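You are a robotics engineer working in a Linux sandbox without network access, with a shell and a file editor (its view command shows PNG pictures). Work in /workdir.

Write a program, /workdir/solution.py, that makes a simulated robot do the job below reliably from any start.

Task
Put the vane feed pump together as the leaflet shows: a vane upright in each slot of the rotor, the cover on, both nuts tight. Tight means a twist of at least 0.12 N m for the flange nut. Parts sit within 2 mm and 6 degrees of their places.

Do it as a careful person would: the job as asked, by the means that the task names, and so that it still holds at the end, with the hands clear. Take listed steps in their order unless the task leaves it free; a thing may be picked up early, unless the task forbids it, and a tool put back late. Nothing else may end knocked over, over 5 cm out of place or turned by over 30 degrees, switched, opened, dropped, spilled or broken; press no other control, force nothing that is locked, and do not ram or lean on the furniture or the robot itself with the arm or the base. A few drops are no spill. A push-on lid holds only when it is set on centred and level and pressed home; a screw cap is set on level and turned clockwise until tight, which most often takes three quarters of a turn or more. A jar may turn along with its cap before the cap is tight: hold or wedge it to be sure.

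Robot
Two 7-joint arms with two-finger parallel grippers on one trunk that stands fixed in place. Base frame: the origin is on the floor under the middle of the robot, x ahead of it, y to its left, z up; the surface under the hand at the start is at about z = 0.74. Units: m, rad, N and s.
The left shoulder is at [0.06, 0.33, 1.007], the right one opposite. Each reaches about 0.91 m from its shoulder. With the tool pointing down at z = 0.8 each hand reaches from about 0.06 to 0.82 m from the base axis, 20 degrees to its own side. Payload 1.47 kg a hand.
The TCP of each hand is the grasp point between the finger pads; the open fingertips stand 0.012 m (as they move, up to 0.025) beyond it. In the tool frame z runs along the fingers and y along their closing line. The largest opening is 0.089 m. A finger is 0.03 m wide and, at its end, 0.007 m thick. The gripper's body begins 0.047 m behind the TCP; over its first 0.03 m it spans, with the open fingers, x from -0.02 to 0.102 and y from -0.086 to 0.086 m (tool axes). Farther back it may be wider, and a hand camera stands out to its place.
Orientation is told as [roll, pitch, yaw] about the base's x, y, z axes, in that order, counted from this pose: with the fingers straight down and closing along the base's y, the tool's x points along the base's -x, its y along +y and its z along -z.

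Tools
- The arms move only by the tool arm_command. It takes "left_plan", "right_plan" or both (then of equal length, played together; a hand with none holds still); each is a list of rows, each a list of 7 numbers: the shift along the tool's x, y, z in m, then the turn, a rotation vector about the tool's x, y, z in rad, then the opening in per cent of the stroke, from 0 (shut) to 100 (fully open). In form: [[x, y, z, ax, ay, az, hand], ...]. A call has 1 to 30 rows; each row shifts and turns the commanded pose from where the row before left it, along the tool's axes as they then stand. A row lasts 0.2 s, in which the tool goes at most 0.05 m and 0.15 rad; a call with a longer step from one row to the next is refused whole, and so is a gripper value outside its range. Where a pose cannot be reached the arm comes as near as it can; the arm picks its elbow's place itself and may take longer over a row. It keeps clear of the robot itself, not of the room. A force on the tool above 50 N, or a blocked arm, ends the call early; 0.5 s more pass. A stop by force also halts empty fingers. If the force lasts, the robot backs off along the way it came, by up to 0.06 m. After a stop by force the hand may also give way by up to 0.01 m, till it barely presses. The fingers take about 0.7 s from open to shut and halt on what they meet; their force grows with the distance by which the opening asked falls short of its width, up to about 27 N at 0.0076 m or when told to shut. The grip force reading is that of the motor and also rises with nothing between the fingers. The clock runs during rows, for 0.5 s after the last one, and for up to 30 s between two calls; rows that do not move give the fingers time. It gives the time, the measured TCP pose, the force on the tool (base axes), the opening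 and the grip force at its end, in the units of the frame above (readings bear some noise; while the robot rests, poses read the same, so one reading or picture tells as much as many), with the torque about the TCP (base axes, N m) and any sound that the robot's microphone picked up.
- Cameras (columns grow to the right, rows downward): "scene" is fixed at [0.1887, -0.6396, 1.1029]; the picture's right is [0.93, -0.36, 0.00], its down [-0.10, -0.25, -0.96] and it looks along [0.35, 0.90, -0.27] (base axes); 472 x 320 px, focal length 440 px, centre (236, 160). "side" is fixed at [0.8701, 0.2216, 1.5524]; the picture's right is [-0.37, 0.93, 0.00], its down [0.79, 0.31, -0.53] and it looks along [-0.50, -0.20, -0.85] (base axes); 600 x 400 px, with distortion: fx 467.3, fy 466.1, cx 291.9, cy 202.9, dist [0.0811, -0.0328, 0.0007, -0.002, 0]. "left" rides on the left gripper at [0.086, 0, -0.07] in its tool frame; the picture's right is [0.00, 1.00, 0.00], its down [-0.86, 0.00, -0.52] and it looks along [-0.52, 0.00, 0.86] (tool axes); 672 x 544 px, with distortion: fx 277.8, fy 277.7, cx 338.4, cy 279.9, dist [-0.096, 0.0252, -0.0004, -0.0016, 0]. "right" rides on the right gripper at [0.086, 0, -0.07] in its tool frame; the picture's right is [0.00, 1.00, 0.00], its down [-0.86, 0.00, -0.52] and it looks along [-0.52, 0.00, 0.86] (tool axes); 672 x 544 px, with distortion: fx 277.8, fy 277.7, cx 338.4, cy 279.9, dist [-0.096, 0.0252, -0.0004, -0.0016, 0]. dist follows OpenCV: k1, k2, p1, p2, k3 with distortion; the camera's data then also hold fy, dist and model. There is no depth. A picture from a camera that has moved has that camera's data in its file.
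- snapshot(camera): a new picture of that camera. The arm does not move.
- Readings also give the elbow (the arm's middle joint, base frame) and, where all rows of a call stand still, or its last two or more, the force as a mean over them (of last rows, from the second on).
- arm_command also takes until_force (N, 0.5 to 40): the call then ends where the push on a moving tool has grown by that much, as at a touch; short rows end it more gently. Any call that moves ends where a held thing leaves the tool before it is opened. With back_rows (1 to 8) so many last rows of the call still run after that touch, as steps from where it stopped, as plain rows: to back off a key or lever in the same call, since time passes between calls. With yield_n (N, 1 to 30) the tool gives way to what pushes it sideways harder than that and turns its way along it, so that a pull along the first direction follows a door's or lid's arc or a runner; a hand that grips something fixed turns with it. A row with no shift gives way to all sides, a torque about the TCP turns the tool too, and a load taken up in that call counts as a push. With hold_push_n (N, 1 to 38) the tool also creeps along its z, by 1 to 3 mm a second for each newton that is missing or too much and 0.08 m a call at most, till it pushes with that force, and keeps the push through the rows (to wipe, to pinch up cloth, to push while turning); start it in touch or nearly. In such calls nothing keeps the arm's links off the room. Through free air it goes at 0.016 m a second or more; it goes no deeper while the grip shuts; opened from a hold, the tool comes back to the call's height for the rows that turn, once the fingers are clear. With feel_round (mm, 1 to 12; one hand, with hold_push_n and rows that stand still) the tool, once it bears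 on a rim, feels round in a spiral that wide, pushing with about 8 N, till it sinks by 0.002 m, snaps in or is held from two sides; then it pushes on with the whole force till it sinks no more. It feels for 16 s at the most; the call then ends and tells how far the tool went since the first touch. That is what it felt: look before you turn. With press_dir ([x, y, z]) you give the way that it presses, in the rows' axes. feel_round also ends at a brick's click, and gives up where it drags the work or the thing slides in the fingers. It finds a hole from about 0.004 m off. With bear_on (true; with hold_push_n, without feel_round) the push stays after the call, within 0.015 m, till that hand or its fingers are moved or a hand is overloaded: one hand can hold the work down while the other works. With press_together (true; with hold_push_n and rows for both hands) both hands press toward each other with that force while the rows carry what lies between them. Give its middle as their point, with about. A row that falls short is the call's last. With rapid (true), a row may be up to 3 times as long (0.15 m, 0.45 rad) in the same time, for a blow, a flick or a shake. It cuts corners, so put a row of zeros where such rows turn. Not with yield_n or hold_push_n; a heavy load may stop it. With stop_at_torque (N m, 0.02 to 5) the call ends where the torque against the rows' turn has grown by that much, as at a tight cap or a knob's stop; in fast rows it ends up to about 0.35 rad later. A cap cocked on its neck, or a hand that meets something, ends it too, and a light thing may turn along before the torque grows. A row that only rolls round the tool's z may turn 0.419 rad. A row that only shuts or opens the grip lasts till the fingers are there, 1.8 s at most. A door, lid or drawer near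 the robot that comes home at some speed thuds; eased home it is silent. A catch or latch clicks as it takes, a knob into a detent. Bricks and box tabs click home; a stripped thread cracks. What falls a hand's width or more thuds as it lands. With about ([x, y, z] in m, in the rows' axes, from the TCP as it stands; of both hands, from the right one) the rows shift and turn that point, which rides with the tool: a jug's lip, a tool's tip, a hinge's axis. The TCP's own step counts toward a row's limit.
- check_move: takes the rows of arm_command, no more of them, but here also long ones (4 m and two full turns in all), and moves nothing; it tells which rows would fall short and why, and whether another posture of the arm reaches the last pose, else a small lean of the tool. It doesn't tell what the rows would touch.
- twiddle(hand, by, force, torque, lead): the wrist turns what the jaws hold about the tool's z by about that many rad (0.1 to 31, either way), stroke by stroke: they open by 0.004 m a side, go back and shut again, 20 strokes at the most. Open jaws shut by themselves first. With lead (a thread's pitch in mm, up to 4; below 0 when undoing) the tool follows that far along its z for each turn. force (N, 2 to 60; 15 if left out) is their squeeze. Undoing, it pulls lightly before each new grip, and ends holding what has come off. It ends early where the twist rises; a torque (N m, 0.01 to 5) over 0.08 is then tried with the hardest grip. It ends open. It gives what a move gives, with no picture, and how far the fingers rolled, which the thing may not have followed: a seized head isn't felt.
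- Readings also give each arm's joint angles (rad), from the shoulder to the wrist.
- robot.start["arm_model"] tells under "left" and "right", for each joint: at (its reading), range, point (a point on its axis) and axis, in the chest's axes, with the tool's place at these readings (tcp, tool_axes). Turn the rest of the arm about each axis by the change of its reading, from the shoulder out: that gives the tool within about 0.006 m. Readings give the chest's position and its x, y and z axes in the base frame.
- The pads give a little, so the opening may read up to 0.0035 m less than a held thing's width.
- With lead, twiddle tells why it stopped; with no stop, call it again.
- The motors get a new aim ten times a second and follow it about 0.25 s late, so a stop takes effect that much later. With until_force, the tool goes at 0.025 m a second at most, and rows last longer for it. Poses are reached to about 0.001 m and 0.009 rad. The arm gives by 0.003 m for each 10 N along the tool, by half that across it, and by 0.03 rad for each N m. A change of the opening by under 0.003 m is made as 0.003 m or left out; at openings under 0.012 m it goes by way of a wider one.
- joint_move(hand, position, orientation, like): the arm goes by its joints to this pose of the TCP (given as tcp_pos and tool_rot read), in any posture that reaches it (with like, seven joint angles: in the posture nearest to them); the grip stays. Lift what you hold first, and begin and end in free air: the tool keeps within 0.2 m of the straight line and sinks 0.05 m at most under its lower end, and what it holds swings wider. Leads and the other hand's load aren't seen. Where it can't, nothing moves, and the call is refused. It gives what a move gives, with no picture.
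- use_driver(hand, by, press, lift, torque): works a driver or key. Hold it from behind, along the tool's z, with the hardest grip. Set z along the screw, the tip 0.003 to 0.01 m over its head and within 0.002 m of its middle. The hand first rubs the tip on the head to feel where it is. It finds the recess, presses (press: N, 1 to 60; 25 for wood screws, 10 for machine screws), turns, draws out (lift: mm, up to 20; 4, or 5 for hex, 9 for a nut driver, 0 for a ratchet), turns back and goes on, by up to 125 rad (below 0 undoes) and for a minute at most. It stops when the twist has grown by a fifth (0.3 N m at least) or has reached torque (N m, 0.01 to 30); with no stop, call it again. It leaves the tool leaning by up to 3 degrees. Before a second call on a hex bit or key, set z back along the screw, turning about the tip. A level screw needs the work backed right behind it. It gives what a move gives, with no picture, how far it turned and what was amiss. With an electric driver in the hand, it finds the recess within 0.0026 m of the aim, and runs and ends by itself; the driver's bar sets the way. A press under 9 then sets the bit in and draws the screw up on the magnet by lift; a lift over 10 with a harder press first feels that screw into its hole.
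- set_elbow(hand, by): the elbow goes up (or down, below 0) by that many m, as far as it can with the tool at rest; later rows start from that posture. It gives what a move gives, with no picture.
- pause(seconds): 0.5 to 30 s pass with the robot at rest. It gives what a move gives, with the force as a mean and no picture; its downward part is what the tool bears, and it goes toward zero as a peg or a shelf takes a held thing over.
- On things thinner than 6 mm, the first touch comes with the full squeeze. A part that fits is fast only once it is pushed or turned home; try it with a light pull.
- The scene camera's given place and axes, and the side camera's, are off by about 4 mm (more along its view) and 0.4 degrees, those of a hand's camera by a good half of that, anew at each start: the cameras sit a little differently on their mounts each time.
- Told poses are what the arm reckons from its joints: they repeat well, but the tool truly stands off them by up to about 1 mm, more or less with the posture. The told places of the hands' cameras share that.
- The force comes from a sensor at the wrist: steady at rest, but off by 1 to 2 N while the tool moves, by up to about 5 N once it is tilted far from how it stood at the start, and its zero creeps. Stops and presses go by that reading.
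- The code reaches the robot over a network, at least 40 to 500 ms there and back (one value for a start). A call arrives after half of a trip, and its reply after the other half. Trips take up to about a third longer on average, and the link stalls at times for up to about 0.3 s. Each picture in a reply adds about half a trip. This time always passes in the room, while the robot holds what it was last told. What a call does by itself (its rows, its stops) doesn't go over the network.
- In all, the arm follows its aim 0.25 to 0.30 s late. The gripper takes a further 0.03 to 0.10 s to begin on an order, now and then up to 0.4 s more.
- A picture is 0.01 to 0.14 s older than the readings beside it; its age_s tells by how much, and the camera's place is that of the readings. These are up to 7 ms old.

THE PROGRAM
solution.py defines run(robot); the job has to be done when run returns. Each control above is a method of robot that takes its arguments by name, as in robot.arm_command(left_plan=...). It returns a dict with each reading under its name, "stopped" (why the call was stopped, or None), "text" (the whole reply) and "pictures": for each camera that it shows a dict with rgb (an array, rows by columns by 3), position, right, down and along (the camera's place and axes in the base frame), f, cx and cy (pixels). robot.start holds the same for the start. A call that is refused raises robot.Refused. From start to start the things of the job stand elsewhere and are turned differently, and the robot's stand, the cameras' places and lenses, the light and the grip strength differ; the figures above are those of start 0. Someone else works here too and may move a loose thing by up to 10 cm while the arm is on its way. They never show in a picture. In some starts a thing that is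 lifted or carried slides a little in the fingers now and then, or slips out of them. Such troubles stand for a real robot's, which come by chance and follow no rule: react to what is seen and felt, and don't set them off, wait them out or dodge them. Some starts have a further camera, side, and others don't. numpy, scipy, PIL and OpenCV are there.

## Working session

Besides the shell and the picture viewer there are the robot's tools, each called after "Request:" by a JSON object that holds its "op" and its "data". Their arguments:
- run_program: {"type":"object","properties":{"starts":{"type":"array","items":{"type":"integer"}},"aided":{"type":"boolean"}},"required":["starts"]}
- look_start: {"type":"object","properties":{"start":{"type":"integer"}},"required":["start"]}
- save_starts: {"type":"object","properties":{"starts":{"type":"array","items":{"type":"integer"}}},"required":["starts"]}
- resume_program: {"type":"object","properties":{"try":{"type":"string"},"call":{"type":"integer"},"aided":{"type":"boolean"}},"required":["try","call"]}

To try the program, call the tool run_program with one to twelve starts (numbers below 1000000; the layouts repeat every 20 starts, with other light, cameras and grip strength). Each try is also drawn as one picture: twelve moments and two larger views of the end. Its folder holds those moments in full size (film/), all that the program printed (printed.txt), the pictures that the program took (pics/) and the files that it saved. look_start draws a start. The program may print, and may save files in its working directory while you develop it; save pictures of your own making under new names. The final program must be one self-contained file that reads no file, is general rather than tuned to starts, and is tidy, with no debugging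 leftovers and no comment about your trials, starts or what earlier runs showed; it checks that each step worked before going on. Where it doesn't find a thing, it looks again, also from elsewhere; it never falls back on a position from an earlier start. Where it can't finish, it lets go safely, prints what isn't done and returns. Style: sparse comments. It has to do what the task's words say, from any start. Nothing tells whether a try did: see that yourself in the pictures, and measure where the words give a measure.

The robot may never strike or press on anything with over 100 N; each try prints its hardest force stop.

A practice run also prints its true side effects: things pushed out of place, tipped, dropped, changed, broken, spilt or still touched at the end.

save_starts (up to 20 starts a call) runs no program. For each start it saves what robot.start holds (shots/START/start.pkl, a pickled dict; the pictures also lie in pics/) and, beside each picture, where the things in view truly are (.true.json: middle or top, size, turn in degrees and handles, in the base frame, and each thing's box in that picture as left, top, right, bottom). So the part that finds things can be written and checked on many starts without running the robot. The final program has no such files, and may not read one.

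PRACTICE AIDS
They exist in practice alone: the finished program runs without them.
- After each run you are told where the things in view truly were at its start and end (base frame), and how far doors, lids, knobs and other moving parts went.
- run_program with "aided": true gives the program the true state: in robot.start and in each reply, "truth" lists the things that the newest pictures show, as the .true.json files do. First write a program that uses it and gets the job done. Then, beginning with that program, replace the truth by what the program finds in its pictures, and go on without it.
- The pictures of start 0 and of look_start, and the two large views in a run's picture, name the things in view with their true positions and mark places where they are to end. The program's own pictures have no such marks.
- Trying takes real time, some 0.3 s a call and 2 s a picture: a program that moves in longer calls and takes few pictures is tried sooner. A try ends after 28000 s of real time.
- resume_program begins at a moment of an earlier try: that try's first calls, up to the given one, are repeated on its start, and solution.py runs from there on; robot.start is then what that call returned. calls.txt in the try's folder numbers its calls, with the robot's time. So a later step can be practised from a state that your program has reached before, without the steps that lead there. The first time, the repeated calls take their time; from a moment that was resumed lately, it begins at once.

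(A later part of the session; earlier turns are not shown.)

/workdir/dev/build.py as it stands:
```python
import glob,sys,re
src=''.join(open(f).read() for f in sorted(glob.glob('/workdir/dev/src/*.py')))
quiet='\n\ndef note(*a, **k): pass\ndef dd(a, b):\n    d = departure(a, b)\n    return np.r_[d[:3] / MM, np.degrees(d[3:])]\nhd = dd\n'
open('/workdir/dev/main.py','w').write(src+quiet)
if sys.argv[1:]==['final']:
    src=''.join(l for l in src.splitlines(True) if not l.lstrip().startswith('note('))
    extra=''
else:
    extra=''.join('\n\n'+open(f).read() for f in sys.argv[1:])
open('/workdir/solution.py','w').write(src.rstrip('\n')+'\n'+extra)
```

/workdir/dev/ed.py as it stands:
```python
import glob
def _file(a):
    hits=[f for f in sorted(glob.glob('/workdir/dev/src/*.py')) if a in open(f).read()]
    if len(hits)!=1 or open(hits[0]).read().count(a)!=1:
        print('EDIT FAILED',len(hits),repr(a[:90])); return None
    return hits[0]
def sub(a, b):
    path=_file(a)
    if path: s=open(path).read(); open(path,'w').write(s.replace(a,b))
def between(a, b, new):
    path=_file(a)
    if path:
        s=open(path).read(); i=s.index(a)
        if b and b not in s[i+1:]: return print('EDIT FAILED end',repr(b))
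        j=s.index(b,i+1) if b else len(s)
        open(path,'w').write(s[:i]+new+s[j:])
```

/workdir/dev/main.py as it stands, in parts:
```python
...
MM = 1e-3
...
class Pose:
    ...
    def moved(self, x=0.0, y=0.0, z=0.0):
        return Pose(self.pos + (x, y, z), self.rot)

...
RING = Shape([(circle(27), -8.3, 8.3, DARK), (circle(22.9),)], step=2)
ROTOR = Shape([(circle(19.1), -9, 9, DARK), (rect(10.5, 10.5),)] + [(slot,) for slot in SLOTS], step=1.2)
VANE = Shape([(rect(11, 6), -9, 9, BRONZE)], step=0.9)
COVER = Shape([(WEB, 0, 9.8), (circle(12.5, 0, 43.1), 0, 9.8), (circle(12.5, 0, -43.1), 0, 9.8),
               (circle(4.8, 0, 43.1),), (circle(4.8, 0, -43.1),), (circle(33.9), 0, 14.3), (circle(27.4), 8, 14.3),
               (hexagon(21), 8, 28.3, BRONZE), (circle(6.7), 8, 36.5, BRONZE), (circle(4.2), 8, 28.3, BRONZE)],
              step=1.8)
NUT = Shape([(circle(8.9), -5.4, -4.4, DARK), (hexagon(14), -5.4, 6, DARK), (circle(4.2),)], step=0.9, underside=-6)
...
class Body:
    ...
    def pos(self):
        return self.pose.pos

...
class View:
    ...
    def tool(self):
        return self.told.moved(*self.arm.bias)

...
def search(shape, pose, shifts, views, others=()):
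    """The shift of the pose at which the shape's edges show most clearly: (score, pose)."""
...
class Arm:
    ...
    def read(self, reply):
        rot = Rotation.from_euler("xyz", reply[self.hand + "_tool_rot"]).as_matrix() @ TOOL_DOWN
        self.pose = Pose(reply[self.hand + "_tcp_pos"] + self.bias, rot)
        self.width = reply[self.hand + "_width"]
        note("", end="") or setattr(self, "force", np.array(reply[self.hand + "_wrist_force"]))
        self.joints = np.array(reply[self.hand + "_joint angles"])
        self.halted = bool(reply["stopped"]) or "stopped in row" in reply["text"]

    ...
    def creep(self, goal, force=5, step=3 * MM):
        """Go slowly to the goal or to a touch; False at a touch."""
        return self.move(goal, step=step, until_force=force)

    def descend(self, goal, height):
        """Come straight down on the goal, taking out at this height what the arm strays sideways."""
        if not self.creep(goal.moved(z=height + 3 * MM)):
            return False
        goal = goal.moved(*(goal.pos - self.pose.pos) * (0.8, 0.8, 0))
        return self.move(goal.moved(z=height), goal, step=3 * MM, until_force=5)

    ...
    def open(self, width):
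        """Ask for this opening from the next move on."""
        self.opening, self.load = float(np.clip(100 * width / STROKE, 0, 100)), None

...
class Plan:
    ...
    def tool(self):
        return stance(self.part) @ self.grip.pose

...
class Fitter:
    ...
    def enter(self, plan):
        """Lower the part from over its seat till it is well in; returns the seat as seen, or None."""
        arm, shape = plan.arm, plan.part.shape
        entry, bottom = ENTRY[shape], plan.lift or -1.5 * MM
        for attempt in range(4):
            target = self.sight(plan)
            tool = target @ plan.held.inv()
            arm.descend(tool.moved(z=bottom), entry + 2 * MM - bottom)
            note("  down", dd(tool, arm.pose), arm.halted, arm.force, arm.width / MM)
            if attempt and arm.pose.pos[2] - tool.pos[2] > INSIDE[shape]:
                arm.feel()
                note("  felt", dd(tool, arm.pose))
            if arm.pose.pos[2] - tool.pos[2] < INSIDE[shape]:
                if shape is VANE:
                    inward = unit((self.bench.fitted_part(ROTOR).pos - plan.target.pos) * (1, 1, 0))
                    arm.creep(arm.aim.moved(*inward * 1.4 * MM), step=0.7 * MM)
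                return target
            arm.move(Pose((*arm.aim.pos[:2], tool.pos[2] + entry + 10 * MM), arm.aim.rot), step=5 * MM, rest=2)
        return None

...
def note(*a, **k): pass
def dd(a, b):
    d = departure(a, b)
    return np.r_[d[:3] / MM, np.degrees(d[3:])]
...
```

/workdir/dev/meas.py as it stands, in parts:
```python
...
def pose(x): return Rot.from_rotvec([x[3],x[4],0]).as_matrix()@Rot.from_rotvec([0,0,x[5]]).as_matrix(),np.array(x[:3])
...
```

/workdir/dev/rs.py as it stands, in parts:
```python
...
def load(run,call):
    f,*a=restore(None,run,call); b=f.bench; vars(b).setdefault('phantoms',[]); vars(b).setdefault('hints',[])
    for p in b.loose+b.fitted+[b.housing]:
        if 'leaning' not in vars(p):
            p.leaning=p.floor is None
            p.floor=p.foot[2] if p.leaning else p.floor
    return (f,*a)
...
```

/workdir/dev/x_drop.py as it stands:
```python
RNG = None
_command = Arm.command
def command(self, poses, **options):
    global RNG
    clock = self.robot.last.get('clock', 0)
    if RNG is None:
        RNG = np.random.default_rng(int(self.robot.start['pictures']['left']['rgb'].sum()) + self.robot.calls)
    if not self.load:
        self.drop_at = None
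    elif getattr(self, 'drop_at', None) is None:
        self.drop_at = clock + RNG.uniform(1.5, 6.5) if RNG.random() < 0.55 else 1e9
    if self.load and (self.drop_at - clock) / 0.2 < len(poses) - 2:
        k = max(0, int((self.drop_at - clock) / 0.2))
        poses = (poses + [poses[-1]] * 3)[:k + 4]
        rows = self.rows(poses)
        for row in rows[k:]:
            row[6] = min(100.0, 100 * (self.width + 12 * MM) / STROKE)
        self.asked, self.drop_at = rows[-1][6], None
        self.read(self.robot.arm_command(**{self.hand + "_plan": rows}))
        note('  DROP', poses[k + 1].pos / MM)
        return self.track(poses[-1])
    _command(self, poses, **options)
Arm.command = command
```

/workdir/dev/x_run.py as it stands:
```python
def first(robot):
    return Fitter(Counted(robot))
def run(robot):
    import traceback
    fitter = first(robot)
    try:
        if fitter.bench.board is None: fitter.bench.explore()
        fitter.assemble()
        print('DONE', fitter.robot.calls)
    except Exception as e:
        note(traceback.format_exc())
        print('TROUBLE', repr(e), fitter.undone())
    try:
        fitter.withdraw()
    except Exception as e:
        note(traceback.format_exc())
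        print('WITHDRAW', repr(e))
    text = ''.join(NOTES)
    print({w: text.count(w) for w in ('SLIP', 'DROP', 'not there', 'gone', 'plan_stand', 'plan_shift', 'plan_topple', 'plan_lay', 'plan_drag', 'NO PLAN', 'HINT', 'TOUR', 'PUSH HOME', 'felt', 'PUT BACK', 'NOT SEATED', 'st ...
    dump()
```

```bash
cd /workdir/dev; cat rs.py; ./lg 034_start55 | sed -n '/<180>/,/<210>/p' | cut -c1-260; sed -n 195,204p /workdir/runs/034_start55/calls.txt | cut -c1-600; ls /workdir/shots/0 /workdir/shots/0/pics; python3 -c "
import json
d=json.load(open('/workdir/shots/0/pics/000_right.true.json'))
print(json.dumps(d)[:3000])"
```

```text
exec(open('/workdir/dev/main.py').read()); _n=note
exec(open('/workdir/dev/x_log.py').read())
np.set_printoptions(precision=2,suppress=True,linewidth=200)
def note(*a,end='\n'):
    print(*[np.round(x,2) if isinstance(x,(np.ndarray,float)) else x for x in a],end=end)
import time
from show import runlog, view_of as _vo
def view_of(e):
    class A: pass
    a=A(); a.hand=e['hand']; a.pose=Pose(e['pos'],e['rot']); a.width=e['width']; a.bias=e['bias']; a.mount=Pose(*e['mount']); a.wood=e['wood']
    return View(dict(e['meta'],rgb=cv2.imdecode(np.frombuffer(e['png'],np.uint8),1)),a)
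def load(run,call):
    f,*a=restore(None,run,call); b=f.bench; vars(b).setdefault('phantoms',[]); vars(b).setdefault('hints',[])
    for p in b.loose+b.fitted+[b.housing]:
        if 'leaning' not in vars(p):
            p.leaning=p.floor is None
            p.floor=p.foot[2] if p.leaning else p.floor
    return (f,*a)
def draw(b,views,parts,half=70):
    import show, mont
    mont.mont([show.crop(v,p.pos,half,420/2/half,[visible_edges(p.shape,p.pose,v,b.bodies(p))[0]]) for p in parts for v in views],min(3,len(views)*len(parts)))
def describe(p):
    if not p: return print(None)
    t=p.tool; r=p.target@p.grip.hold; fin=p.target@stance(p.part).inv()@p.part.pose
    print(p.arm.hand,'cost',round(p.cost,1),p.grip.cost,'w',round(p.grip.width/MM,1),'part',p.part.pos/MM,'tip',t@(0,0,fingertip(p.grip.width))/MM,'lean',round(PI-t.tilt,2),round(PI-r.tilt,2),'tilt',round(math.degrees(p.part.pose.tilt)),round(math.degrees(fin.tilt)),'lift',round(p.lift/MM,1),'to',fin.pos/MM)
def checkpoint(*a): pass
<180><180>VANE plan_fit left [281.12 50.89 748.98] tilt 0 cost 0.85 grip 0.3 lift 8.11
[v45] locate [0.11 0.74 -0.1 -0. 0. 1.31] 0.88
[v46] locate [-0.05 0.09 -0.85 0. -0. 0.25] 0.89
<185> at part [0.56 0.67 0.46 0.11 -0.05 -0.72] False
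 gripped 6.0 6.0 [0. -0.1 0.2]
<190>[v47] in hand [-0.04 -0.01 0.14 0.35 -0.03 0.09] 0.86
 seen [0.32 -0.09 0.03 0.01 -0.02 -0.04] 0.73
 seen [-0.17 0.16 -0.04 0. -0. -0.05] 0.93
 down [-0.12 -0.58 -15.71 -0.23 0.18 -0.69] True [0. -0.1 0.] 6.0
[v48] in hand [-0.08 -0.03 -0.02 0.31 -0.09 0.16] 0.9
 seen [0.23 -0.02 0.05 -0. -0.01 -0.1] 0.68
 seen [0.02 0.3 -0.04 0. -0. 0.02] 0.93
 down [0.22 0.28 -16.52 0.09 0.1 -0.52] True [0.1 -0.2 0.] 6.0
 !200 arm_command {'stopped': 'stopped in row 2 (left hand): it sank and bears again, or is held from two sides; the commanded pose is now the measured one', 'the left tool went since the first touch': [-0.0065, 0.0021, 0.0002], '
 felt [-6.09 -1.95 -8.16 -1.35 0.48 0.93]
 pressed 0.28 True [0.1 -0.3 0.3] 0.0
[v49] check [-1.39 -0.67 -0.1 0.3 -0.78 -0.52] 0.66 0.27
<210><210>VANE plan_fit left [529.1 -30.18 748.98] tilt 0 cost 1.87 grip 1.5 lift 5.11
195 440.4 s arm_command
196 442.2 s arm_command
197 442.5 s snapshot
198 444.2 s arm_command
199 446.4 s arm_command
200 456.2 s arm_command
201 457.5 s arm_command
202 458.9 s arm_command
203 460.3 s arm_command
204 461.7 s arm_command
/workdir/shots/0:
pics
start.pkl

/workdir/shots/0/pics:
000_left.json
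000_left.png
000_left.true.json
000_right.json
000_right.png
000_right.true.json
000_scene.json
000_scene.png
000_scene.true.json
000_side.json
000_side.png
000_side.true.json
{"time_s": 0.0, "things": [{"name": "liner ring", "centre": [0.601, 0.211, 0.761], "size": [0.054, 0.054, 0.018], "yaw": -92.0, "tilt": 0, "foot_top_z": [0.752, 0.77], "box": [537, 258, 582, 296]}, {"name": "slotted rotor", "centre": [0.405, 0.177, 0.761], "size": [0.039, 0.039, 0.018], "yaw": 170.0, "tilt": 0, "foot_top_z": [0.752, 0.77], "box": [573, 99, 626, 144]}, {"name": "bronze vane", "centre": [0.453, 0.137, 0.761], "size": [0.011, 0.006, 0.018], "yaw": 174.0, "tilt": 0, "foot_top_z": [0.752, 0.77], "box": [540, 160, 558, 174]}, {"name": "bronze vane", "centre": [0.638, -0.04, 0.749], "size": [0.011, 0.006, 0.018], "yaw": 155.0, "tilt": 0, "foot_top_z": [0.74, 0.758], "box": [379, 289, 388, 302]}, {"name": "bronze vane", "centre": [0.629, 0.09, 0.749], "size": [0.011, 0.006, 0.018], "yaw": 136.0, "tilt": 0, "foot_top_z": [0.74, 0.758], "box": [465, 285, 478, 296]}, {"name": "bronze vane", "centre": [0.47, -0.088, 0.761], "size": [0.011, 0.006, 0.018], "yaw": -66.0, "tilt": 0, "foot_top_z": [0.752, 0.77], "box": [349, 172, 361, 184]}, {"name": "feed pump cover", "centre": [0.57, -0.065, 0.77], "size": [0.111, 0.068, 0.037], "yaw": -90.0, "tilt": 0, "foot_top_z": [0.752, 0.789], "box": [327, 230, 413, 282]}, {"name": "flange nut", "centre": [0.64, 0.155, 0.748], "size": [0.018, 0.018, 0.012], "yaw": 91.0, "tilt": 99, "foot_top_z": [0.735, 0.761], "box": [504, 289, 518, 301]}, {"name": "flange nut", "centre": [0.473, 0.233, 0.758], "size": [0.018, 0.018, 0.012], "yaw": 35.0, "tilt": 0, "foot_top_z": [0.752, 0.764], "box": [602, 178, 625, 195]}, {"name": "brown carton left wall", "centre": [0.51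, -0.245, 0.748], "moves": "turns", "axis": [-1.0, 0.0, 0.0], "pivot": [0.51, -0.32, 0.749], "now": 2.0, "shut_open": [90.0, 0.0], "box": [156, 169, 292, 247]}, {"name": "brown carton left bottom flap", "centre": [0.425, -0.245, 0.748], "handles": [[0.395, -0.269, 0.749]], "moves": "turns", "axis": [0.0, -1.0, 0.03], "pivot": [0.463, -0.245, 0.748], "now": 0.0, "shut_open": [90.0, 0.0], "box": [136, 95, 282, 175]}, {"name": "feed pump housing", "centre": [0.545, 0.075, 0.795], "size": [0.14, 0.11, 0.086], "yaw": -90.0, "tilt": 0, "foot_top_z": [0.752, 0.838], "box": [419, 194, 551, 283]}, {"name": "brown carton left top flap", "centre": [0.595, -0.245, 0.748], "handles": [[0.625, -0.245, 0.748]], "moves": "turns", "axis": [0.0, 1.0, -0.03], "pivot": [0.557, -0.245, 0.748], "now": 0.0, "shut_open": [90.0, 0.0], "box": [181, 244, 293, 294]}, {"name": "brown carton", "centre": [0.51, -0.275, 0.742], "size": [0.21, 0.101, 0.004], "yaw": -90.0, "tilt": 0, "foot_top_z": [0.74, 0.743], "box": [156, 164, 293, 247]}, {"name": "short job board", "centre": [0.51, 0.075, 0.746], "size": [0.42, 0.22, 0.012], "yaw": -90.0, "tilt": 0, "foot_top_z": [0.74, 0.752], "box": [310, 108, 685, 286]}, {"name": "brown carton front bottom flap", "centre": [0.421, -0.275, 0.742], "handles": [[0.391, -0.241, 0.742]], "moves": "turns", "axis": [0.0, 1.0, 0.0], "pivot": [0.459, -0.
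```

```bash
cd /workdir/dev; cat > t_down.py <<'E'
import glob,re,sys,collections
cnt=collections.Counter()
for f in sorted(glob.glob('/workdir/runs/0[23]*/log.txt')):
    cur=None; L=[]
    for l in open(f):
        m=re.search(r'(LINER RING|ROTOR|VANE|COVER|FLANGE NUT) plan_',l)
        if m: cur=m.group(1); n=0
        m=re.search(r'  (down|felt) \[([^\]]*)\] ?(\w*)',l)
        if m and 'set down' not in l and cur:
            v=[float(x) for x in m.group(2).split()]
            lim={'LINER RING':2.5,'ROTOR':11.5,'VANE':13,'COVER':2.5,'FLANGE NUT':13}[cur]
            cnt[cur]+=1
            if -v[2]>lim or m.group(1)=='felt' or n:
                n+=1
                print(f.split('/')[3],cur,m.group(1),v,m.group(3))
print(cnt)
E
python3 t_down.py
cat > t_r.py <<'E'
import glob,re,math
for f in sorted(glob.glob('/workdir/runs/0[23]*/printed.txt'))[-3:]:
    print(f, open(f).read()[-300:])
E
python3 t_r.py
```

```text
027_start13 FLANGE NUT down [0.93, -0.23, -15.26, -0.08, 0.4, 0.27] True
027_start13 FLANGE NUT down [0.54, -0.55, -14.51, -0.08, 0.08, 0.24] True
027_start13 FLANGE NUT felt [-0.45, -0.38, -6.32, -0.13, 0.08, 0.24] 
028_start40 FLANGE NUT down [-0.12, 0.58, -15.06, 0.08, 0.14, -0.4] True
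028_start40 FLANGE NUT down [0.18, 0.13, -8.34, 0.18, 0.35, -0.18] True
028_start48 VANE down [3.6, 0.9, -17.31, 0.27, 0.18, -0.11] True
028_start48 VANE down [-0.07, -0.34, -7.79, 0.31, -0.09, -0.07] False
028_start52 ROTOR down [-2.95, -2.56, -16.97, 0.27, -0.11, -0.11] True
028_start52 ROTOR down [0.24, -0.54, -9.03, 0.15, -0.11, -0.18] False
034_start42 VANE down [0.29, 0.1, -14.62, -0.19, -0.13, -0.26] True
034_start42 VANE down [0.19, 0.08, -6.19, 0.14, -0.15, -0.22] False
034_start42 COVER down [2.91, 1.6, -25.98, -0.25, 0.16, -0.2] True
034_start42 COVER down [-0.46, -0.05, 0.64, -0.19, 0.45, -0.47] False
034_start53 VANE down [0.99, 0.81, -15.65, 0.23, -0.23, -0.02] True
034_start53 VANE down [0.23, -0.9, -5.02, -0.08, -0.07, -0.43] False
034_start55 VANE down [-0.12, -0.58, -15.71, -0.23, 0.18, -0.69] True
034_start55 VANE down [0.22, 0.28, -16.52, 0.09, 0.1, -0.52] True
034_start55 VANE felt [-6.09, -1.95, -8.16, -1.35, 0.48, 0.93] 
Counter({'VANE': 122, 'FLANGE NUT': 59, 'ROTOR': 30, 'LINER RING': 29, 'COVER': 28})
/workdir/runs/034_start57/printed.txt DONE 389
{'SLIP': 1, 'plan_stand': 2, 'plan_shift': 1, 'straighten': 1}

/workdir/runs/034_start58/printed.txt DONE 319
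{'straighten': 1}

/workdir/runs/034_start59/printed.txt DONE 313
{'straighten': 1}
```

```bash
cd /workdir/dev; cat res x_res.py x_stop.py; cat > e1.py <<'E'
from ed import *
sub('''                    arm.creep(arm.aim.moved(*inward * 1.4 * MM), step=0.7 * MM)
''','''                    way = (tool.pos - arm.pose.pos) @ inward + 1.4 * MM
                    arm.creep(arm.aim.moved(*inward * way), step=0.7 * MM)
                    note("  slid in", way / MM, dd(tool, arm.pose), arm.halted)
''')
E
python3 e1.py; ./res 034_start55 190 x_stop.py
```

```text
#!/bin/bash
# res RUN CALL [extra.py]
cat > x_res.py <<F
def first(robot):
    fitter, name, *args = restore(robot, '$1', $2)
    b = fitter.bench; vars(b).setdefault('phantoms',[]); vars(b).setdefault('hints',[])
    for p in b.loose + b.fitted + [b.housing]:
        if 'leaning' not in vars(p):
            p.leaning = p.floor is None
            p.floor = p.foot[2] if p.leaning else p.floor
    return fitter
F
python3 build.py x_log.py x_run.py x_res.py $3
def first(robot):
    fitter, name, *args = restore(robot, '028_start40', 291)
    b = fitter.bench; vars(b).setdefault('phantoms',[]); vars(b).setdefault('hints',[])
    for p in b.loose + b.fitted + [b.housing]:
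        if 'leaning' not in vars(p):
            p.leaning = p.floor is None
            p.floor = p.foot[2] if p.leaning else p.floor
    return fitter
_fit = Fitter.fit
def fit(self, shape):
    if shape is not VANE: raise Trouble('test ends')
    _fit(self, shape)
Fitter.fit = fit
```

Request:
{"op": "resume_program", "data": {"try": "034_start55", "call": 190}}

```text
start 55: the program ran to its end; ended at 622 s after 99 calls; force stops 0; side effects: none; picture: runs/035_start55/film.png
truly, at the start (base frame, m): liner ring middle [0.517, 0.104, 0.761], turned -32.0 degrees; slotted rotor middle [0.43, 0.101, 0.761], turned 83.0 degrees; bronze vane middle [0.281, 0.051, 0.749], turned -31.0 degrees; bronze vane middle [0.529, -0.03, 0.749], turned -173.0 degrees; bronze vane middle [0.284, 0.167, 0.743], turned 64.0 degrees; bronze vane middle [0.347, -0.123, 0.761], turned 68.0 degrees; feed pump cover middle [0.438, -0.174, 0.77], turned 28.0 degrees; flange nut middle [0.328, -0.074, 0.758], turned 28.0 degrees; flange nut middle [0.368, 0.139, 0.758], turned 41.0 degrees; folded grey t-shirt middle [0.423, 0.351, 0.769], turned -89.0 degrees; feed pump housing middle [0.445, -0.025, 0.795], turned -90.0 degrees; folded grey t-shirt middle [0.441, 0.356, 0.749], turned -91.0 degrees; short job board middle [0.41, -0.025, 0.746], turned -90.0 degrees; brown carton left wall middle [0.41, -0.345, 0.748], turned to 2.0 degrees (shut 90.0, open 0.0); brown carton left bottom flap middle [0.325, -0.345, 0.748], turned to 0.0 degrees (shut 90.0, open 0.0); brown carton left top flap middle [0.495, -0.345, 0.748], turned to 0.0 degrees (shut 90.0, open 0.0)
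truly, at the end (base frame, m): liner ring middle [0.446, -0.025, 0.811], turned -47.0 degrees; slotted rotor middle [0.448, -0.025, 0.811], turned 91.0 degrees; bronze vane middle [0.434, -0.025, 0.811], turned -1.0 degrees; bronze vane middle [0.462, -0.025, 0.811], turned -177.0 degrees; bronze vane middle [0.448, -0.011, 0.811], turned -89.0 degrees; bronze vane middle [0.448, -0.039, 0.811], turned 90.0 degrees; feed pump cover middle [0.438, -0.174, 0.77], turned 28.0 degrees; flange nut middle [0.328, -0.074, 0.758], turned 28.0 degrees; flange nut middle [0.368, 0.139, 0.758], turned 41.0 degrees; folded grey t-shirt middle [0.423, 0.351, 0.769], turned -89.0 degrees; brown carton left bottom flap middle [0.325, -0.345, 0.748], turned to 0.0 degrees (shut 90.0, open 0.0); brown carton front bottom flap middle [0.321, -0.375, 0.742], turned to 0.0 degrees (shut 90.0, open 0.0); brown carton left wall middle [0.41, -0.345, 0.748], turned to 2.0 degrees (shut 90.0, open 0.0); folded grey t-shirt middle [0.441, 0.356, 0.749], turned -91.0 degrees; brown carton middle [0.41, -0.375, 0.742], turned -90.0 degrees; brown carton back bottom flap middle [0.321, -0.525, 0.751], turned to 0.0 degrees (shut 90.0, open 0.0)
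truly, parts that move: brown carton left wall turns from 90 (shut) to 0 (open) degrees: 2 at the start, 2 to 2 on the way, 2 at the end; brown carton left bottom flap turns from 90 (shut) to 0 (open) degrees: 0 at the start, 0 to 0 on the way, 0 at the end; brown carton left top flap turns from 90 (shut) to 0 (open) degrees: 0 at the start, 0 to 0 on the way, 0 at the end; brown carton front bottom flap turns from 90 (shut) to 0 (open) degrees: 0 at the start, 0 to 0 on the way, 0 at the end; brown carton front top flap turns from 90 (shut) to 0 (open) degrees: 0 at the start, 0 to 0 on the way, 0 at the end; brown carton back bottom flap turns from 90 (shut) to 0 (open) degrees: 0 at the start, 0 to 0 on the way, 0 at the end
TROUBLE Trouble('test ends') fit a cover, fit a flange nut, fit a flange nut, tighten a flange nut, tighten a flange nut
{'not there': 1, 'plan_stand': 1}
```

```bash
cd /workdir/dev; ./lg 035_start55 | grep -vE '^ [0-9]+ \[|try | seen |repose' | cut -c1-200 | head -60
```

```text
<190><190>VANE plan_fit left [280.63 50.22 748.03] tilt 0 cost 0.85 grip 0.3 lift 8.11
 !191 arm_command {'heard': 'thud'}
[v0] not there [-0.06 -1.01 0.95 -0. -0. -1.26] 0.02
<192><192>VANE plan_fit left [529.1 -30.18 748.98] tilt 0 cost 1.87 grip 1.5 lift 5.11
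[v1] locate [0.64 0.28 -0.05 0. -0. -0.49] 1.0
[v2] locate [-0.03 -0.22 0.05 0. 0. -0.44] 0.94
<197> at part [-0.94 -0.5 0.22 0. 0. -0.59] False
 gripped 6.0 6.0 [0.3 -0.1 0.4]
<202>[v3] in hand [-0.08 0.36 -0.1 -0.61 -0.81 0.38] 0.91
 down [0.39 -0.1 -4.62 -0.42 -0.02 -0.74] False [0.1 -0.5 -0.2] 6.0
 slid in 1.73 [-0.3 -0.31 -4.82 -0.42 0.1 -0.85] False
 pressed 0.05 True [-0.3 0.1 0.9] 0.0
[v4] check [0.19 0.09 0.01 -0.37 0.18 0.14] 0.58 0.03
<217><217>VANE plan_stand right [283.51 167.59 742.99] tilt 90 cost 1.67 grip 0 lift 0.0
[v5] locate [-0.13 -0.22 1.07 0. 0.62 0.] 0.86
 spot vane [326.12 52.03 761.] 0.0 0.9 False
[v6] locate [-0.15 -0.7 -0.02 0. -0.69 -0.] 0.83
<223> at part [0.67 -1.11 0.16 0.17 0. 0.24] False
 gripped 11.6 11.0 [0.3 0.1 2.2]
 set down [-0.7 0.99 0.29 0.01 0.2 -0.33] True [-0.2 0.2 0.3] 11.6
<239><239>VANE plan_fit right [438.07 -15.86 829.] tilt 0 cost 0.28 grip 0.0 lift 8.11
[v7] locate [0.75 -0.86 0.04 -0. -0. -1.83] 0.89
[v8] locate [0.08 -0.02 -0.56 -0. -0. -0.7] 0.95
<243> at part [-0.36 0.09 0.75 -0.12 -0.11 -0.2] False
 gripped 6.0 6.0 [0. -0.4 0.]
<248>[v9] in hand [-0.08 -0. 0.49 -0. -1.34 0.01] 1.0
 down [-0.1 -0.01 -7.97 0.11 -0.14 -0.15] False [-0.5 -0.7 2.] 6.0
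 slid in 1.11 [-0.7 -0.01 -8.08 -0. -0.14 -0.15] False
 pressed -0.0 True [0.1 -0.6 0.8] 0.0
[v10] check [0.31 0.17 0.07 0.37 -0.09 -0.02] 0.71 0.0
<263><263>VANE plan_fit right [326.12 52.03 761.] tilt 0 cost 0.69 grip 0.0 lift 8.11
[v11] locate [-0.22 0.27 -0.16 -0. -0. 2.01] 0.91
[v12] locate [0.05 0.04 -0.69 -0. -0. 0.05] 0.96
<268> at part [-0.17 0.47 -0.27 -0.12 0.34 0.25] False
 gripped 6.0 6.0 [0.1 -0.3 0.]
<273>[v13] in hand [-0.24 -0. -0.04 0.03 -0.77 -0.03] 0.95
 down [-0.03 0.15 -8.05 0.13 0.19 0.01] False [0.1 -0.6 0.] 6.0
 slid in 1.54 [0.67 -0.04 -8.05 0.13 0.13 0.01] False
 pressed 0.03 True [-0.1 -0.4 0.3] 0.0
[v14] check [-1.51 -0.33 -0.11 -0.81 -0.84 -0.04] 0.92 0.0
Traceback (most recent call last):
 File "solution.py", line 2010, in run
 fitter.assemble()
 ~~~~~~~~~~~~~~~^^
 File "solution.py", line 1867, in assemble
 self.fit(self.bench.to_fit[0])
 ~~~~~~~~^^^^^^^^^^^^^^^^^^^^^^
 File "solution.py", line 2037, in fit
 if shape is not VANE: raise Trouble('test ends')
 ^^^^^^^^^^^^^^^^^^^^^^^^^^
<run_path>.Trouble: test ends
```

```bash
cd /workdir/dev; sed -i "s/^    return fitter$/    if name == 'insert': fitter.insert(*args)\n    return fitter/" res; ./res 034_start55 190 x_stop.py; cat x_res.py
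```

```text
def first(robot):
    fitter, name, *args = restore(robot, '034_start55', 190)
    b = fitter.bench; vars(b).setdefault('phantoms',[]); vars(b).setdefault('hints',[])
    for p in b.loose + b.fitted + [b.housing]:
        if 'leaning' not in vars(p):
            p.leaning = p.floor is None
            p.floor = p.foot[2] if p.leaning else p.floor
    if name == 'insert': fitter.insert(*args)
    return fitter
```

Request:
{"op": "resume_program", "data": {"try": "034_start55", "call": 190}}

```text
start 55: the program ran to its end; ended at 598 s after 90 calls; force stops 0; side effects: none; picture: runs/036_start55/film.png
truly, at the start (base frame, m): liner ring middle [0.517, 0.104, 0.761], turned -32.0 degrees; slotted rotor middle [0.43, 0.101, 0.761], turned 83.0 degrees; bronze vane middle [0.281, 0.051, 0.749], turned -31.0 degrees; bronze vane middle [0.529, -0.03, 0.749], turned -173.0 degrees; bronze vane middle [0.284, 0.167, 0.743], turned 64.0 degrees; bronze vane middle [0.347, -0.123, 0.761], turned 68.0 degrees; feed pump cover middle [0.438, -0.174, 0.77], turned 28.0 degrees; flange nut middle [0.328, -0.074, 0.758], turned 28.0 degrees; flange nut middle [0.368, 0.139, 0.758], turned 41.0 degrees; folded grey t-shirt middle [0.423, 0.351, 0.769], turned -89.0 degrees; feed pump housing middle [0.445, -0.025, 0.795], turned -90.0 degrees; folded grey t-shirt middle [0.441, 0.356, 0.749], turned -91.0 degrees; short job board middle [0.41, -0.025, 0.746], turned -90.0 degrees; brown carton left wall middle [0.41, -0.345, 0.748], turned to 2.0 degrees (shut 90.0, open 0.0); brown carton left bottom flap middle [0.325, -0.345, 0.748], turned to 0.0 degrees (shut 90.0, open 0.0); brown carton left top flap middle [0.495, -0.345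, 0.748], turned to 0.0 degrees (shut 90.0, open 0.0)
truly, at the end (base frame, m): liner ring middle [0.446, -0.024, 0.811], turned -46.0 degrees; slotted rotor middle [0.448, -0.025, 0.811], turned 90.0 degrees; bronze vane middle [0.433, -0.025, 0.811], turned -1.0 degrees; bronze vane middle [0.462, -0.025, 0.811], turned 180.0 degrees; bronze vane middle [0.448, -0.011, 0.811], turned -90.0 degrees; bronze vane middle [0.448, -0.039, 0.811], turned 90.0 degrees; feed pump cover middle [0.438, -0.174, 0.77], turned 28.0 degrees; flange nut middle [0.328, -0.074, 0.758], turned 28.0 degrees; flange nut middle [0.368, 0.139, 0.758], turned 41.0 degrees; folded grey t-shirt middle [0.423, 0.351, 0.769], turned -89.0 degrees; brown carton left bottom flap middle [0.325, -0.345, 0.748], turned to 0.0 degrees (shut 90.0, open 0.0); brown carton front bottom flap middle [0.321, -0.375, 0.742], turned to 0.0 degrees (shut 90.0, open 0.0); brown carton left wall middle [0.41, -0.345, 0.748], turned to 2.0 degrees (shut 90.0, open 0.0); folded grey t-shirt middle [0.441, 0.356, 0.749], turned -91.0 degrees; brown carton middle [0.41, -0.375, 0.742], turned -90.0 degrees; brown carton back bottom flap middle [0.321, -0.525, 0.751], turned to 0.0 degrees (shut 90.0, open 0.0)
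truly, parts that move: brown carton left wall turns from 90 (shut) to 0 (open) degrees: 2 at the start, 2 to 2 on the way, 2 at the end; brown carton left bottom flap turns from 90 (shut) to 0 (open) degrees: 0 at the start, 0 to 0 on the way, 0 at the end; brown carton left top flap turns from 90 (shut) to 0 (open) degrees: 0 at the start, 0 to 0 on the way, 0 at the end; brown carton front bottom flap turns from 90 (shut) to 0 (open) degrees: 0 at the start, 0 to 0 on the way, 0 at the end; brown carton back bottom flap turns from 90 (shut) to 0 (open) degrees: 0 at the start, 0 to 0 on the way, 0 at the end
TROUBLE Trouble('test ends') fit a cover, fit a flange nut, fit a flange nut, tighten a flange nut, tighten a flange nut
{'plan_stand': 1, 'REFUSED': 1}
```

```bash
cd /workdir/dev; ./lg 036_start55 | grep -vE '^ [0-9]+ \[|try | seen |repose' | cut -c1-200 | head -14
```

```text
<190>[v0] in hand [-0.03 0.02 0.14 0.21 0.01 0.09] 0.81
 down [-0.21 0.59 -8.09 0.19 -0.06 -0.67] False [-0.3 -0.2 1.1] 6.0
 slid in 1.61 [0.79 0.29 -7.99 0.19 -0.06 -0.61] False
 pressed 0.08 True [0.2 -0.3 0.5] 0.0
[v1] check [-0.8 -0.17 -0.05 -0.34 -0.38 -0.55] 0.91 0.0
<205><205>VANE plan_fit left [529.1 -30.18 748.98] tilt 0 cost 1.87 grip 1.5 lift 5.11
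[v2] locate [0.73 0.21 -0.06 -0. -0. -0.39] 1.0
[v3] locate [-0.03 -0.07 -0.11 -0. 0. 0.44] 0.94
<210> at part [-0.02 -1.17 0.85 0.01 0. -0.81] False
 gripped 6.0 6.0 [-0.1 -0.3 0.1]
<215>[v4] in hand [-0.14 -0.03 -0.44 0.05 -0.36 -0.03] 0.86
 down [-0.03 0.33 -5.79 -0.07 0.05 -0.89] False [-1. 0.9 3.] 6.0
 slid in 1.34 [-0.43 0.33 -5.89 -0.12 0.17 -0.89] False
 pressed 0.08 True [-0.3 -0.2 0.5] 0.0
```

```bash
cd /workdir/dev; cat > x_jam.py <<'E'
_descend = Arm.descend
def descend(self, goal, height):
    if self.load and self.load < 12 * MM:
        return _descend(self, goal.moved(z=height - 4 * MM), 4 * MM)
    return _descend(self, goal, height)
Arm.descend = descend
E
cat x_stop.py >> x_jam.py; ./res 034_start55 155 x_jam.py
```

```text
(no output)
```

Request:
{"op": "resume_program", "data": {"try": "034_start55", "call": 155}}

```text
start 55: the program ran to its end; ended at 673 s after 142 calls; force stops 0; side effects: none; picture: runs/037_start55/film.png
truly, at the start (base frame, m): liner ring middle [0.517, 0.104, 0.761], turned -32.0 degrees; slotted rotor middle [0.43, 0.101, 0.761], turned 83.0 degrees; bronze vane middle [0.281, 0.051, 0.749], turned -31.0 degrees; bronze vane middle [0.529, -0.03, 0.749], turned -173.0 degrees; bronze vane middle [0.284, 0.167, 0.743], turned 64.0 degrees; bronze vane middle [0.347, -0.123, 0.761], turned 68.0 degrees; feed pump cover middle [0.438, -0.174, 0.77], turned 28.0 degrees; flange nut middle [0.328, -0.074, 0.758], turned 28.0 degrees; flange nut middle [0.368, 0.139, 0.758], turned 41.0 degrees; folded grey t-shirt middle [0.423, 0.351, 0.769], turned -89.0 degrees; feed pump housing middle [0.445, -0.025, 0.795], turned -90.0 degrees; folded grey t-shirt middle [0.441, 0.356, 0.749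], turned -91.0 degrees; short job board middle [0.41, -0.025, 0.746], turned -90.0 degrees; brown carton left wall middle [0.41, -0.345, 0.748], turned to 2.0 degrees (shut 90.0, open 0.0); brown carton left bottom flap middle [0.325, -0.345, 0.748], turned to 0.0 degrees (shut 90.0, open 0.0); brown carton left top flap middle [0.495, -0.345, 0.748], turned to 0.0 degrees (shut 90.0, open 0.0)
truly, at the end (base frame, m): liner ring middle [0.446, -0.024, 0.811], turned -46.0 degrees; slotted rotor middle [0.448, -0.025, 0.811], turned 89.0 degrees; bronze vane middle [0.434, -0.025, 0.811], turned -1.0 degrees; bronze vane middle [0.462, -0.025, 0.811], turned 179.0 degrees; bronze vane middle [0.448, -0.01, 0.811], turned -92.0 degrees; bronze vane middle [0.448, -0.039, 0.811], turned 89.0 degrees; feed pump cover middle [0.438, -0.174, 0.77], turned 28.0 degrees; flange nut middle [0.328, -0.074, 0.758], turned 28.0 degrees; flange nut middle [0.368, 0.139, 0.758], turned 41.0 degrees; folded grey t-shirt middle [0.423, 0.351, 0.769], turned -89.0 degrees; brown carton left bottom flap middle [0.325, -0.345, 0.748], turned to 0.0 degrees (shut 90.0, open 0.0); brown carton front bottom flap middle [0.321, -0.375, 0.742], turned to 0.0 degrees (shut 90.0, open 0.0); brown carton left wall middle [0.41, -0.345, 0.748], turned to 2.0 degrees (shut 90.0, open 0.0); folded grey t-shirt middle [0.441, 0.356, 0.749], turned -91.0 degrees; brown carton middle [0.41, -0.375, 0.742], turned -90.0 degrees; brown carton back bottom flap middle [0.321, -0.525, 0.751], turned to 0.0 degrees (shut 90.0, open 0.0)
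truly, parts that move: brown carton left wall turns from 90 (shut) to 0 (open) degrees: 2 at the start, 2 to 2 on the way, 2 at the end; brown carton left bottom flap turns from 90 (shut) to 0 (open) degrees: 0 at the start, 0 to 0 on the way, 0 at the end; brown carton left top flap turns from 90 (shut) to 0 (open) degrees: 0 at the start, 0 to 0 on the way, 0 at the end; brown carton front bottom flap turns from 90 (shut) to 0 (open) degrees: 0 at the start, 0 to 0 on the way, 0 at the end; brown carton front top flap turns from 90 (shut) to 0 (open) degrees: 0 at the start, 0 to 0 on the way, 0 at the end; brown carton back bottom flap turns from 90 (shut) to 0 (open) degrees: 0 at the start, 0 to 0 on the way, 0 at the end
TROUBLE Trouble('test ends') fit a cover, fit a flange nut, fit a flange nut, tighten a flange nut, tighten a flange nut
{'plan_stand': 1, 'felt': 4}
```

```bash
cd /workdir/dev; ./lg 037_start55 'down|felt|slid|pressed|check|VANE|SEATED' | cut -c1-200 | head -54
```

```text
<155><155>VANE plan_fit left [347.29 -123.16 760.95] tilt 0 cost 0.54 grip 0.0 lift 8.11
 down [0.18 -0.4 -16.22 -0. 0.15 -0.52] False [-0.1 0.1 0.1] 6.0
 down [0.36 -0.07 -15.96 -0. 0.24 -0.51] False [0. -0.1 0.1] 6.0
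 felt [0.85 1.63 -6.66 1.26 0.63 -0.86]
 slid in 2.26 [-0.65 1.62 -7.16 1.43 0.81 -0.81] False
 pressed 0.04 True [-0.2 0.4 0.8] 0.0
[v4] check [0.38 -0.02 0.09 -0.21 0.01 -0.3] 0.8 0.0
<185><185>VANE plan_fit left [281.12 50.89 748.98] tilt 0 cost 0.85 grip 0.3 lift 8.11
 down [0.89 -0.24 -14.9 0.13 -0.11 -0.22] False [0.2 -0.4 -0.3] 6.0
 down [0.56 0.48 -15.4 0.33 -0.23 -0.04] False [0. -0.3 -0.1] 6.0
 felt [-1.69 1.13 -7.28 0.75 -0.24 2.48]
 slid in 3.07 [1.11 1.08 -7.1 0.86 -0.23 2.48] False
 pressed 0.24 True [0. -0.1 0.7] 0.0
[v9] check [-1.44 -0.27 -0.12 -0.85 -0.79 -0.17] 0.9 0.02
<215><215>VANE plan_fit left [529.1 -30.18 748.98] tilt 0 cost 1.87 grip 1.5 lift 5.11
 down [0.12 0.28 -14.95 -0.07 0.04 0.05] False [-0.1 0. -0.3] 6.0
 down [0.36 -0.11 -14.59 -0.22 -0.04 -0.12] False [0.1 -0.2 -0.1] 6.0
 felt [1.69 0.21 -5.45 -0.07 -0.55 0.87]
 slid in 2.94 [1.59 0.31 -5.45 -0.23 -0.15 0.17] False
 pressed 0.13 True [0. 0.2 0.5] 0.0
[v14] check [0.25 0.25 0.01 -0.76 0.08 0.92] 0.68 0.0
<245><245>VANE plan_stand right [283.51 167.59 742.99] tilt 90 cost 1.67 grip 0 lift 0.0
 set down [1.16 -0.52 -0.61 -0.11 0.01 0.01] True [-0.4 0.3 0.4] 11.6
<267><267>VANE plan_fit right [438.07 -15.86 829.] tilt 0 cost 0.28 grip 0.0 lift 8.11
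 down [0.33 -0.03 -15.58 -0.1 -0.23 0.02] False [0.1 -0.3 0.] 6.0
 down [0.6 -0. -15.49 -0.22 -0.09 -0.12] False [0. -0.2 0.1] 6.0
 felt [2.6 0.72 -7.64 -0.04 -0.2 -0.75]
 slid in 3.82 [1.9 1.31 -7.86 -0.11 -0.2 -0.23] True
 pressed -0.1 True [-0.2 -0.7 0.7] 0.0
[v21] check [-0.74 0.7 -0.1 0.53 -0.32 -0.54] 0.87 0.0
 if shape is not VANE: raise Trouble('test ends')
```

```bash
cd /workdir/dev; cat > e1.py <<'E'
from ed import *
sub('''                    way = (tool.pos - arm.pose.pos) @ inward + 1.4 * MM
                    arm.creep(arm.aim.moved(*inward * way), step=0.7 * MM)
                    note("  slid in", way / MM, dd(tool, arm.pose), arm.halted)
''','''                    off = tool.moved(z=bottom).pos - arm.pose.pos
                    arm.creep(arm.aim.moved(*inward * (off @ inward + 1.4 * MM)).moved(z=off[2]), step=0.7 * MM)
                    note("  slid in", off @ inward / MM, dd(tool, arm.pose), arm.halted)
''')
E
python3 e1.py; ./res 034_start55 155 x_jam.py
```

```text
(no output)
```

Request:
{"op": "resume_program", "data": {"try": "034_start55", "call": 155}}

```text
start 55: the program ran to its end; ended at 747 s after 178 calls; force stops 0; side effects: none; picture: runs/038_start55/film.png
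truly, at the start (base frame, m): liner ring middle [0.517, 0.104, 0.761], turned -32.0 degrees; slotted rotor middle [0.43, 0.101, 0.761], turned 83.0 degrees; bronze vane middle [0.281, 0.051, 0.749], turned -31.0 degrees; bronze vane middle [0.529, -0.03, 0.749], turned -173.0 degrees; bronze vane middle [0.284, 0.167, 0.743], turned 64.0 degrees; bronze vane middle [0.347, -0.123, 0.761], turned 68.0 degrees; feed pump cover middle [0.438, -0.174, 0.77], turned 28.0 degrees; flange nut middle [0.328, -0.074, 0.758], turned 28.0 degrees; flange nut middle [0.368, 0.139, 0.758], turned 41.0 degrees; folded grey t-shirt middle [0.423, 0.351, 0.769], turned -89.0 degrees; feed pump housing middle [0.445, -0.025, 0.795], turned -90.0 degrees; folded grey t-shirt middle [0.441, 0.356, 0.749], turned -91.0 degrees; short job board middle [0.41, -0.025, 0.746], turned -90.0 degrees; brown carton left wall middle [0.41, -0.345, 0.748], turned to 2.0 degrees (shut 90.0, open 0.0); brown carton left bottom flap middle [0.325, -0.345, 0.748], turned to 0.0 degrees (shut 90.0, open 0.0); brown carton left top flap middle [0.495, -0.345, 0.748], turned to 0.0 degrees (shut 90.0, open 0.0)
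truly, at the end (base frame, m): liner ring middle [0.445, -0.025, 0.811], turned -48.0 degrees; slotted rotor middle [0.448, -0.025, 0.811], turned 93.0 degrees; bronze vane middle [0.447, -0.011, 0.811], turned 93.0 degrees; bronze vane middle [0.462, -0.025, 0.811], turned -177.0 degrees; bronze vane middle [0.432, -0.026, 0.811], turned -176.0 degrees; bronze vane middle [0.449, -0.039, 0.811], turned 92.0 degrees; feed pump cover middle [0.438, -0.174, 0.77], turned 28.0 degrees; flange nut middle [0.328, -0.074, 0.758], turned 28.0 degrees; flange nut middle [0.368, 0.139, 0.758], turned 41.0 degrees; folded grey t-shirt middle [0.423, 0.351, 0.769], turned -89.0 degrees; brown carton left bottom flap middle [0.325, -0.345, 0.748], turned to 0.0 degrees (shut 90.0, open 0.0); brown carton front bottom flap middle [0.321, -0.375, 0.742], turned to 0.0 degrees (shut 90.0, open 0.0); brown carton left wall middle [0.41, -0.345, 0.748], turned to 2.0 degrees (shut 90.0, open 0.0); folded grey t-shirt middle [0.441, 0.356, 0.749], turned -91.0 degrees; brown carton middle [0.41, -0.375, 0.742], turned -90.0 degrees; brown carton back bottom flap middle [0.321, -0.525, 0.751], turned to 0.0 degrees (shut 90.0, open 0.0)
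truly, parts that move: brown carton left wall turns from 90 (shut) to 0 (open) degrees: 2 at the start, 2 to 2 on the way, 2 at the end; brown carton left bottom flap turns from 90 (shut) to 0 (open) degrees: 0 at the start, 0 to 0 on the way, 0 at the end; brown carton left top flap turns from 90 (shut) to 0 (open) degrees: 0 at the start, 0 to 0 on the way, 0 at the end; brown carton front bottom flap turns from 90 (shut) to 0 (open) degrees: 0 at the start, 0 to 0 on the way, 0 at the end; brown carton back bottom flap turns from 90 (shut) to 0 (open) degrees: 0 at the start, 0 to 0 on the way, 0 at the end
TROUBLE Trouble('test ends') fit a cover, fit a flange nut, fit a flange nut, tighten a flange nut, tighten a flange nut
{'SLIP': 1, 'plan_stand': 2, 'felt': 4}
```

```bash
cd /workdir/dev; ./lg 038_start55 'felt|slid|pressed|check|VANE|SEATED' | cut -c1-200 | head -54
```

```text
<155><155>VANE plan_fit left [347.29 -123.16 760.95] tilt 0 cost 0.54 grip 0.0 lift 8.11
 felt [0.5 -2.25 -7.44 -2.02 -0.74 0.78]
 slid in 0.34 [0.23 -2.25 -8.45 -2.32 -0.86 1.29] False
 pressed 0.02 True [0. -0.1 0.7] 0.0
[v4] check [0.53 -1.13 0.11 0.19 -0.02 -0.17] 0.72 0.0
<185><185>VANE plan_fit left [281.12 50.89 748.98] tilt 0 cost 0.85 grip 0.3 lift 8.11
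<201><201>VANE plan_fit left [529.1 -30.18 748.98] tilt 0 cost 1.87 grip 1.5 lift 5.11
 felt [-0.35 -0.9 -4.37 -1.07 0.79 0.06]
 slid in -0.4 [-0.55 -0.9 -4.47 -1.19 0.85 0.12] False
 pressed 0.18 True [-0.1 0.1 0.8] 0.0
[v13] check [0.23 0.37 0.03 -0.47 0.39 -0.61] 0.7 0.0
<231><231>VANE plan_stand left [257.14 75. 743.] tilt 90 cost 0.65 grip 0 lift 0.0
<252><252>VANE plan_fit left [456.88 -15.83 829.] tilt 0 cost 0.27 grip 0.0 lift 8.11
 felt [-0.97 0.98 -7.49 1.5 0.87 0.31]
 slid in 0.86 [0.24 0.82 -7.71 1.5 0.7 0.32] False
 pressed 0.16 True [0. -0.4 0.5] 0.0
[v20] check [-1.45 -0.52 -0.14 -0.18 -0.75 -0.12] 0.97 0.03
<281><281>VANE plan_stand right [283.51 167.59 742.99] tilt 90 cost 1.67 grip 0 lift 0.0
<303><303>VANE plan_fit right [438.07 -15.86 829.] tilt 0 cost 0.37 grip 0.0 lift 8.11
 felt [-1.4 1.42 -7.99 0.47 0.72 -1.82]
 slid in 1.51 [-1.2 1.33 -7.98 0.45 0.32 -1.42] True
 pressed 0.03 True [0.2 0. 0.5] 0.0
[v27] check [0.33 0.88 0.1 -0.88 -0.12 0.9] 0.76 0.0
 if shape is not VANE: raise Trouble('test ends')
```

```bash
cd /workdir/dev; cat > e1.py <<'E'
from ed import *
sub('''    def descend(self, goal, height):''','''    def descend(self, goal, height, force=5):''')
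sub('''goal, step=3 * MM, until_force=5)''','''goal, step=3 * MM, until_force=force)''')
sub('''entry + 2 * MM - bottom)
''','''entry + 2 * MM - bottom, force=11 if attempt else 5)
''')
sub('''            if attempt and arm.pose.pos[2]''','''            if attempt > 1 and arm.pose.pos[2]''')
sub('''        for attempt in range(4):''','''        for attempt in range(5):''')
E
python3 e1.py; cp -r src src_v5; python3 build.py x_log.py x_run.py x_drop.py
```

```text
(no output)
```

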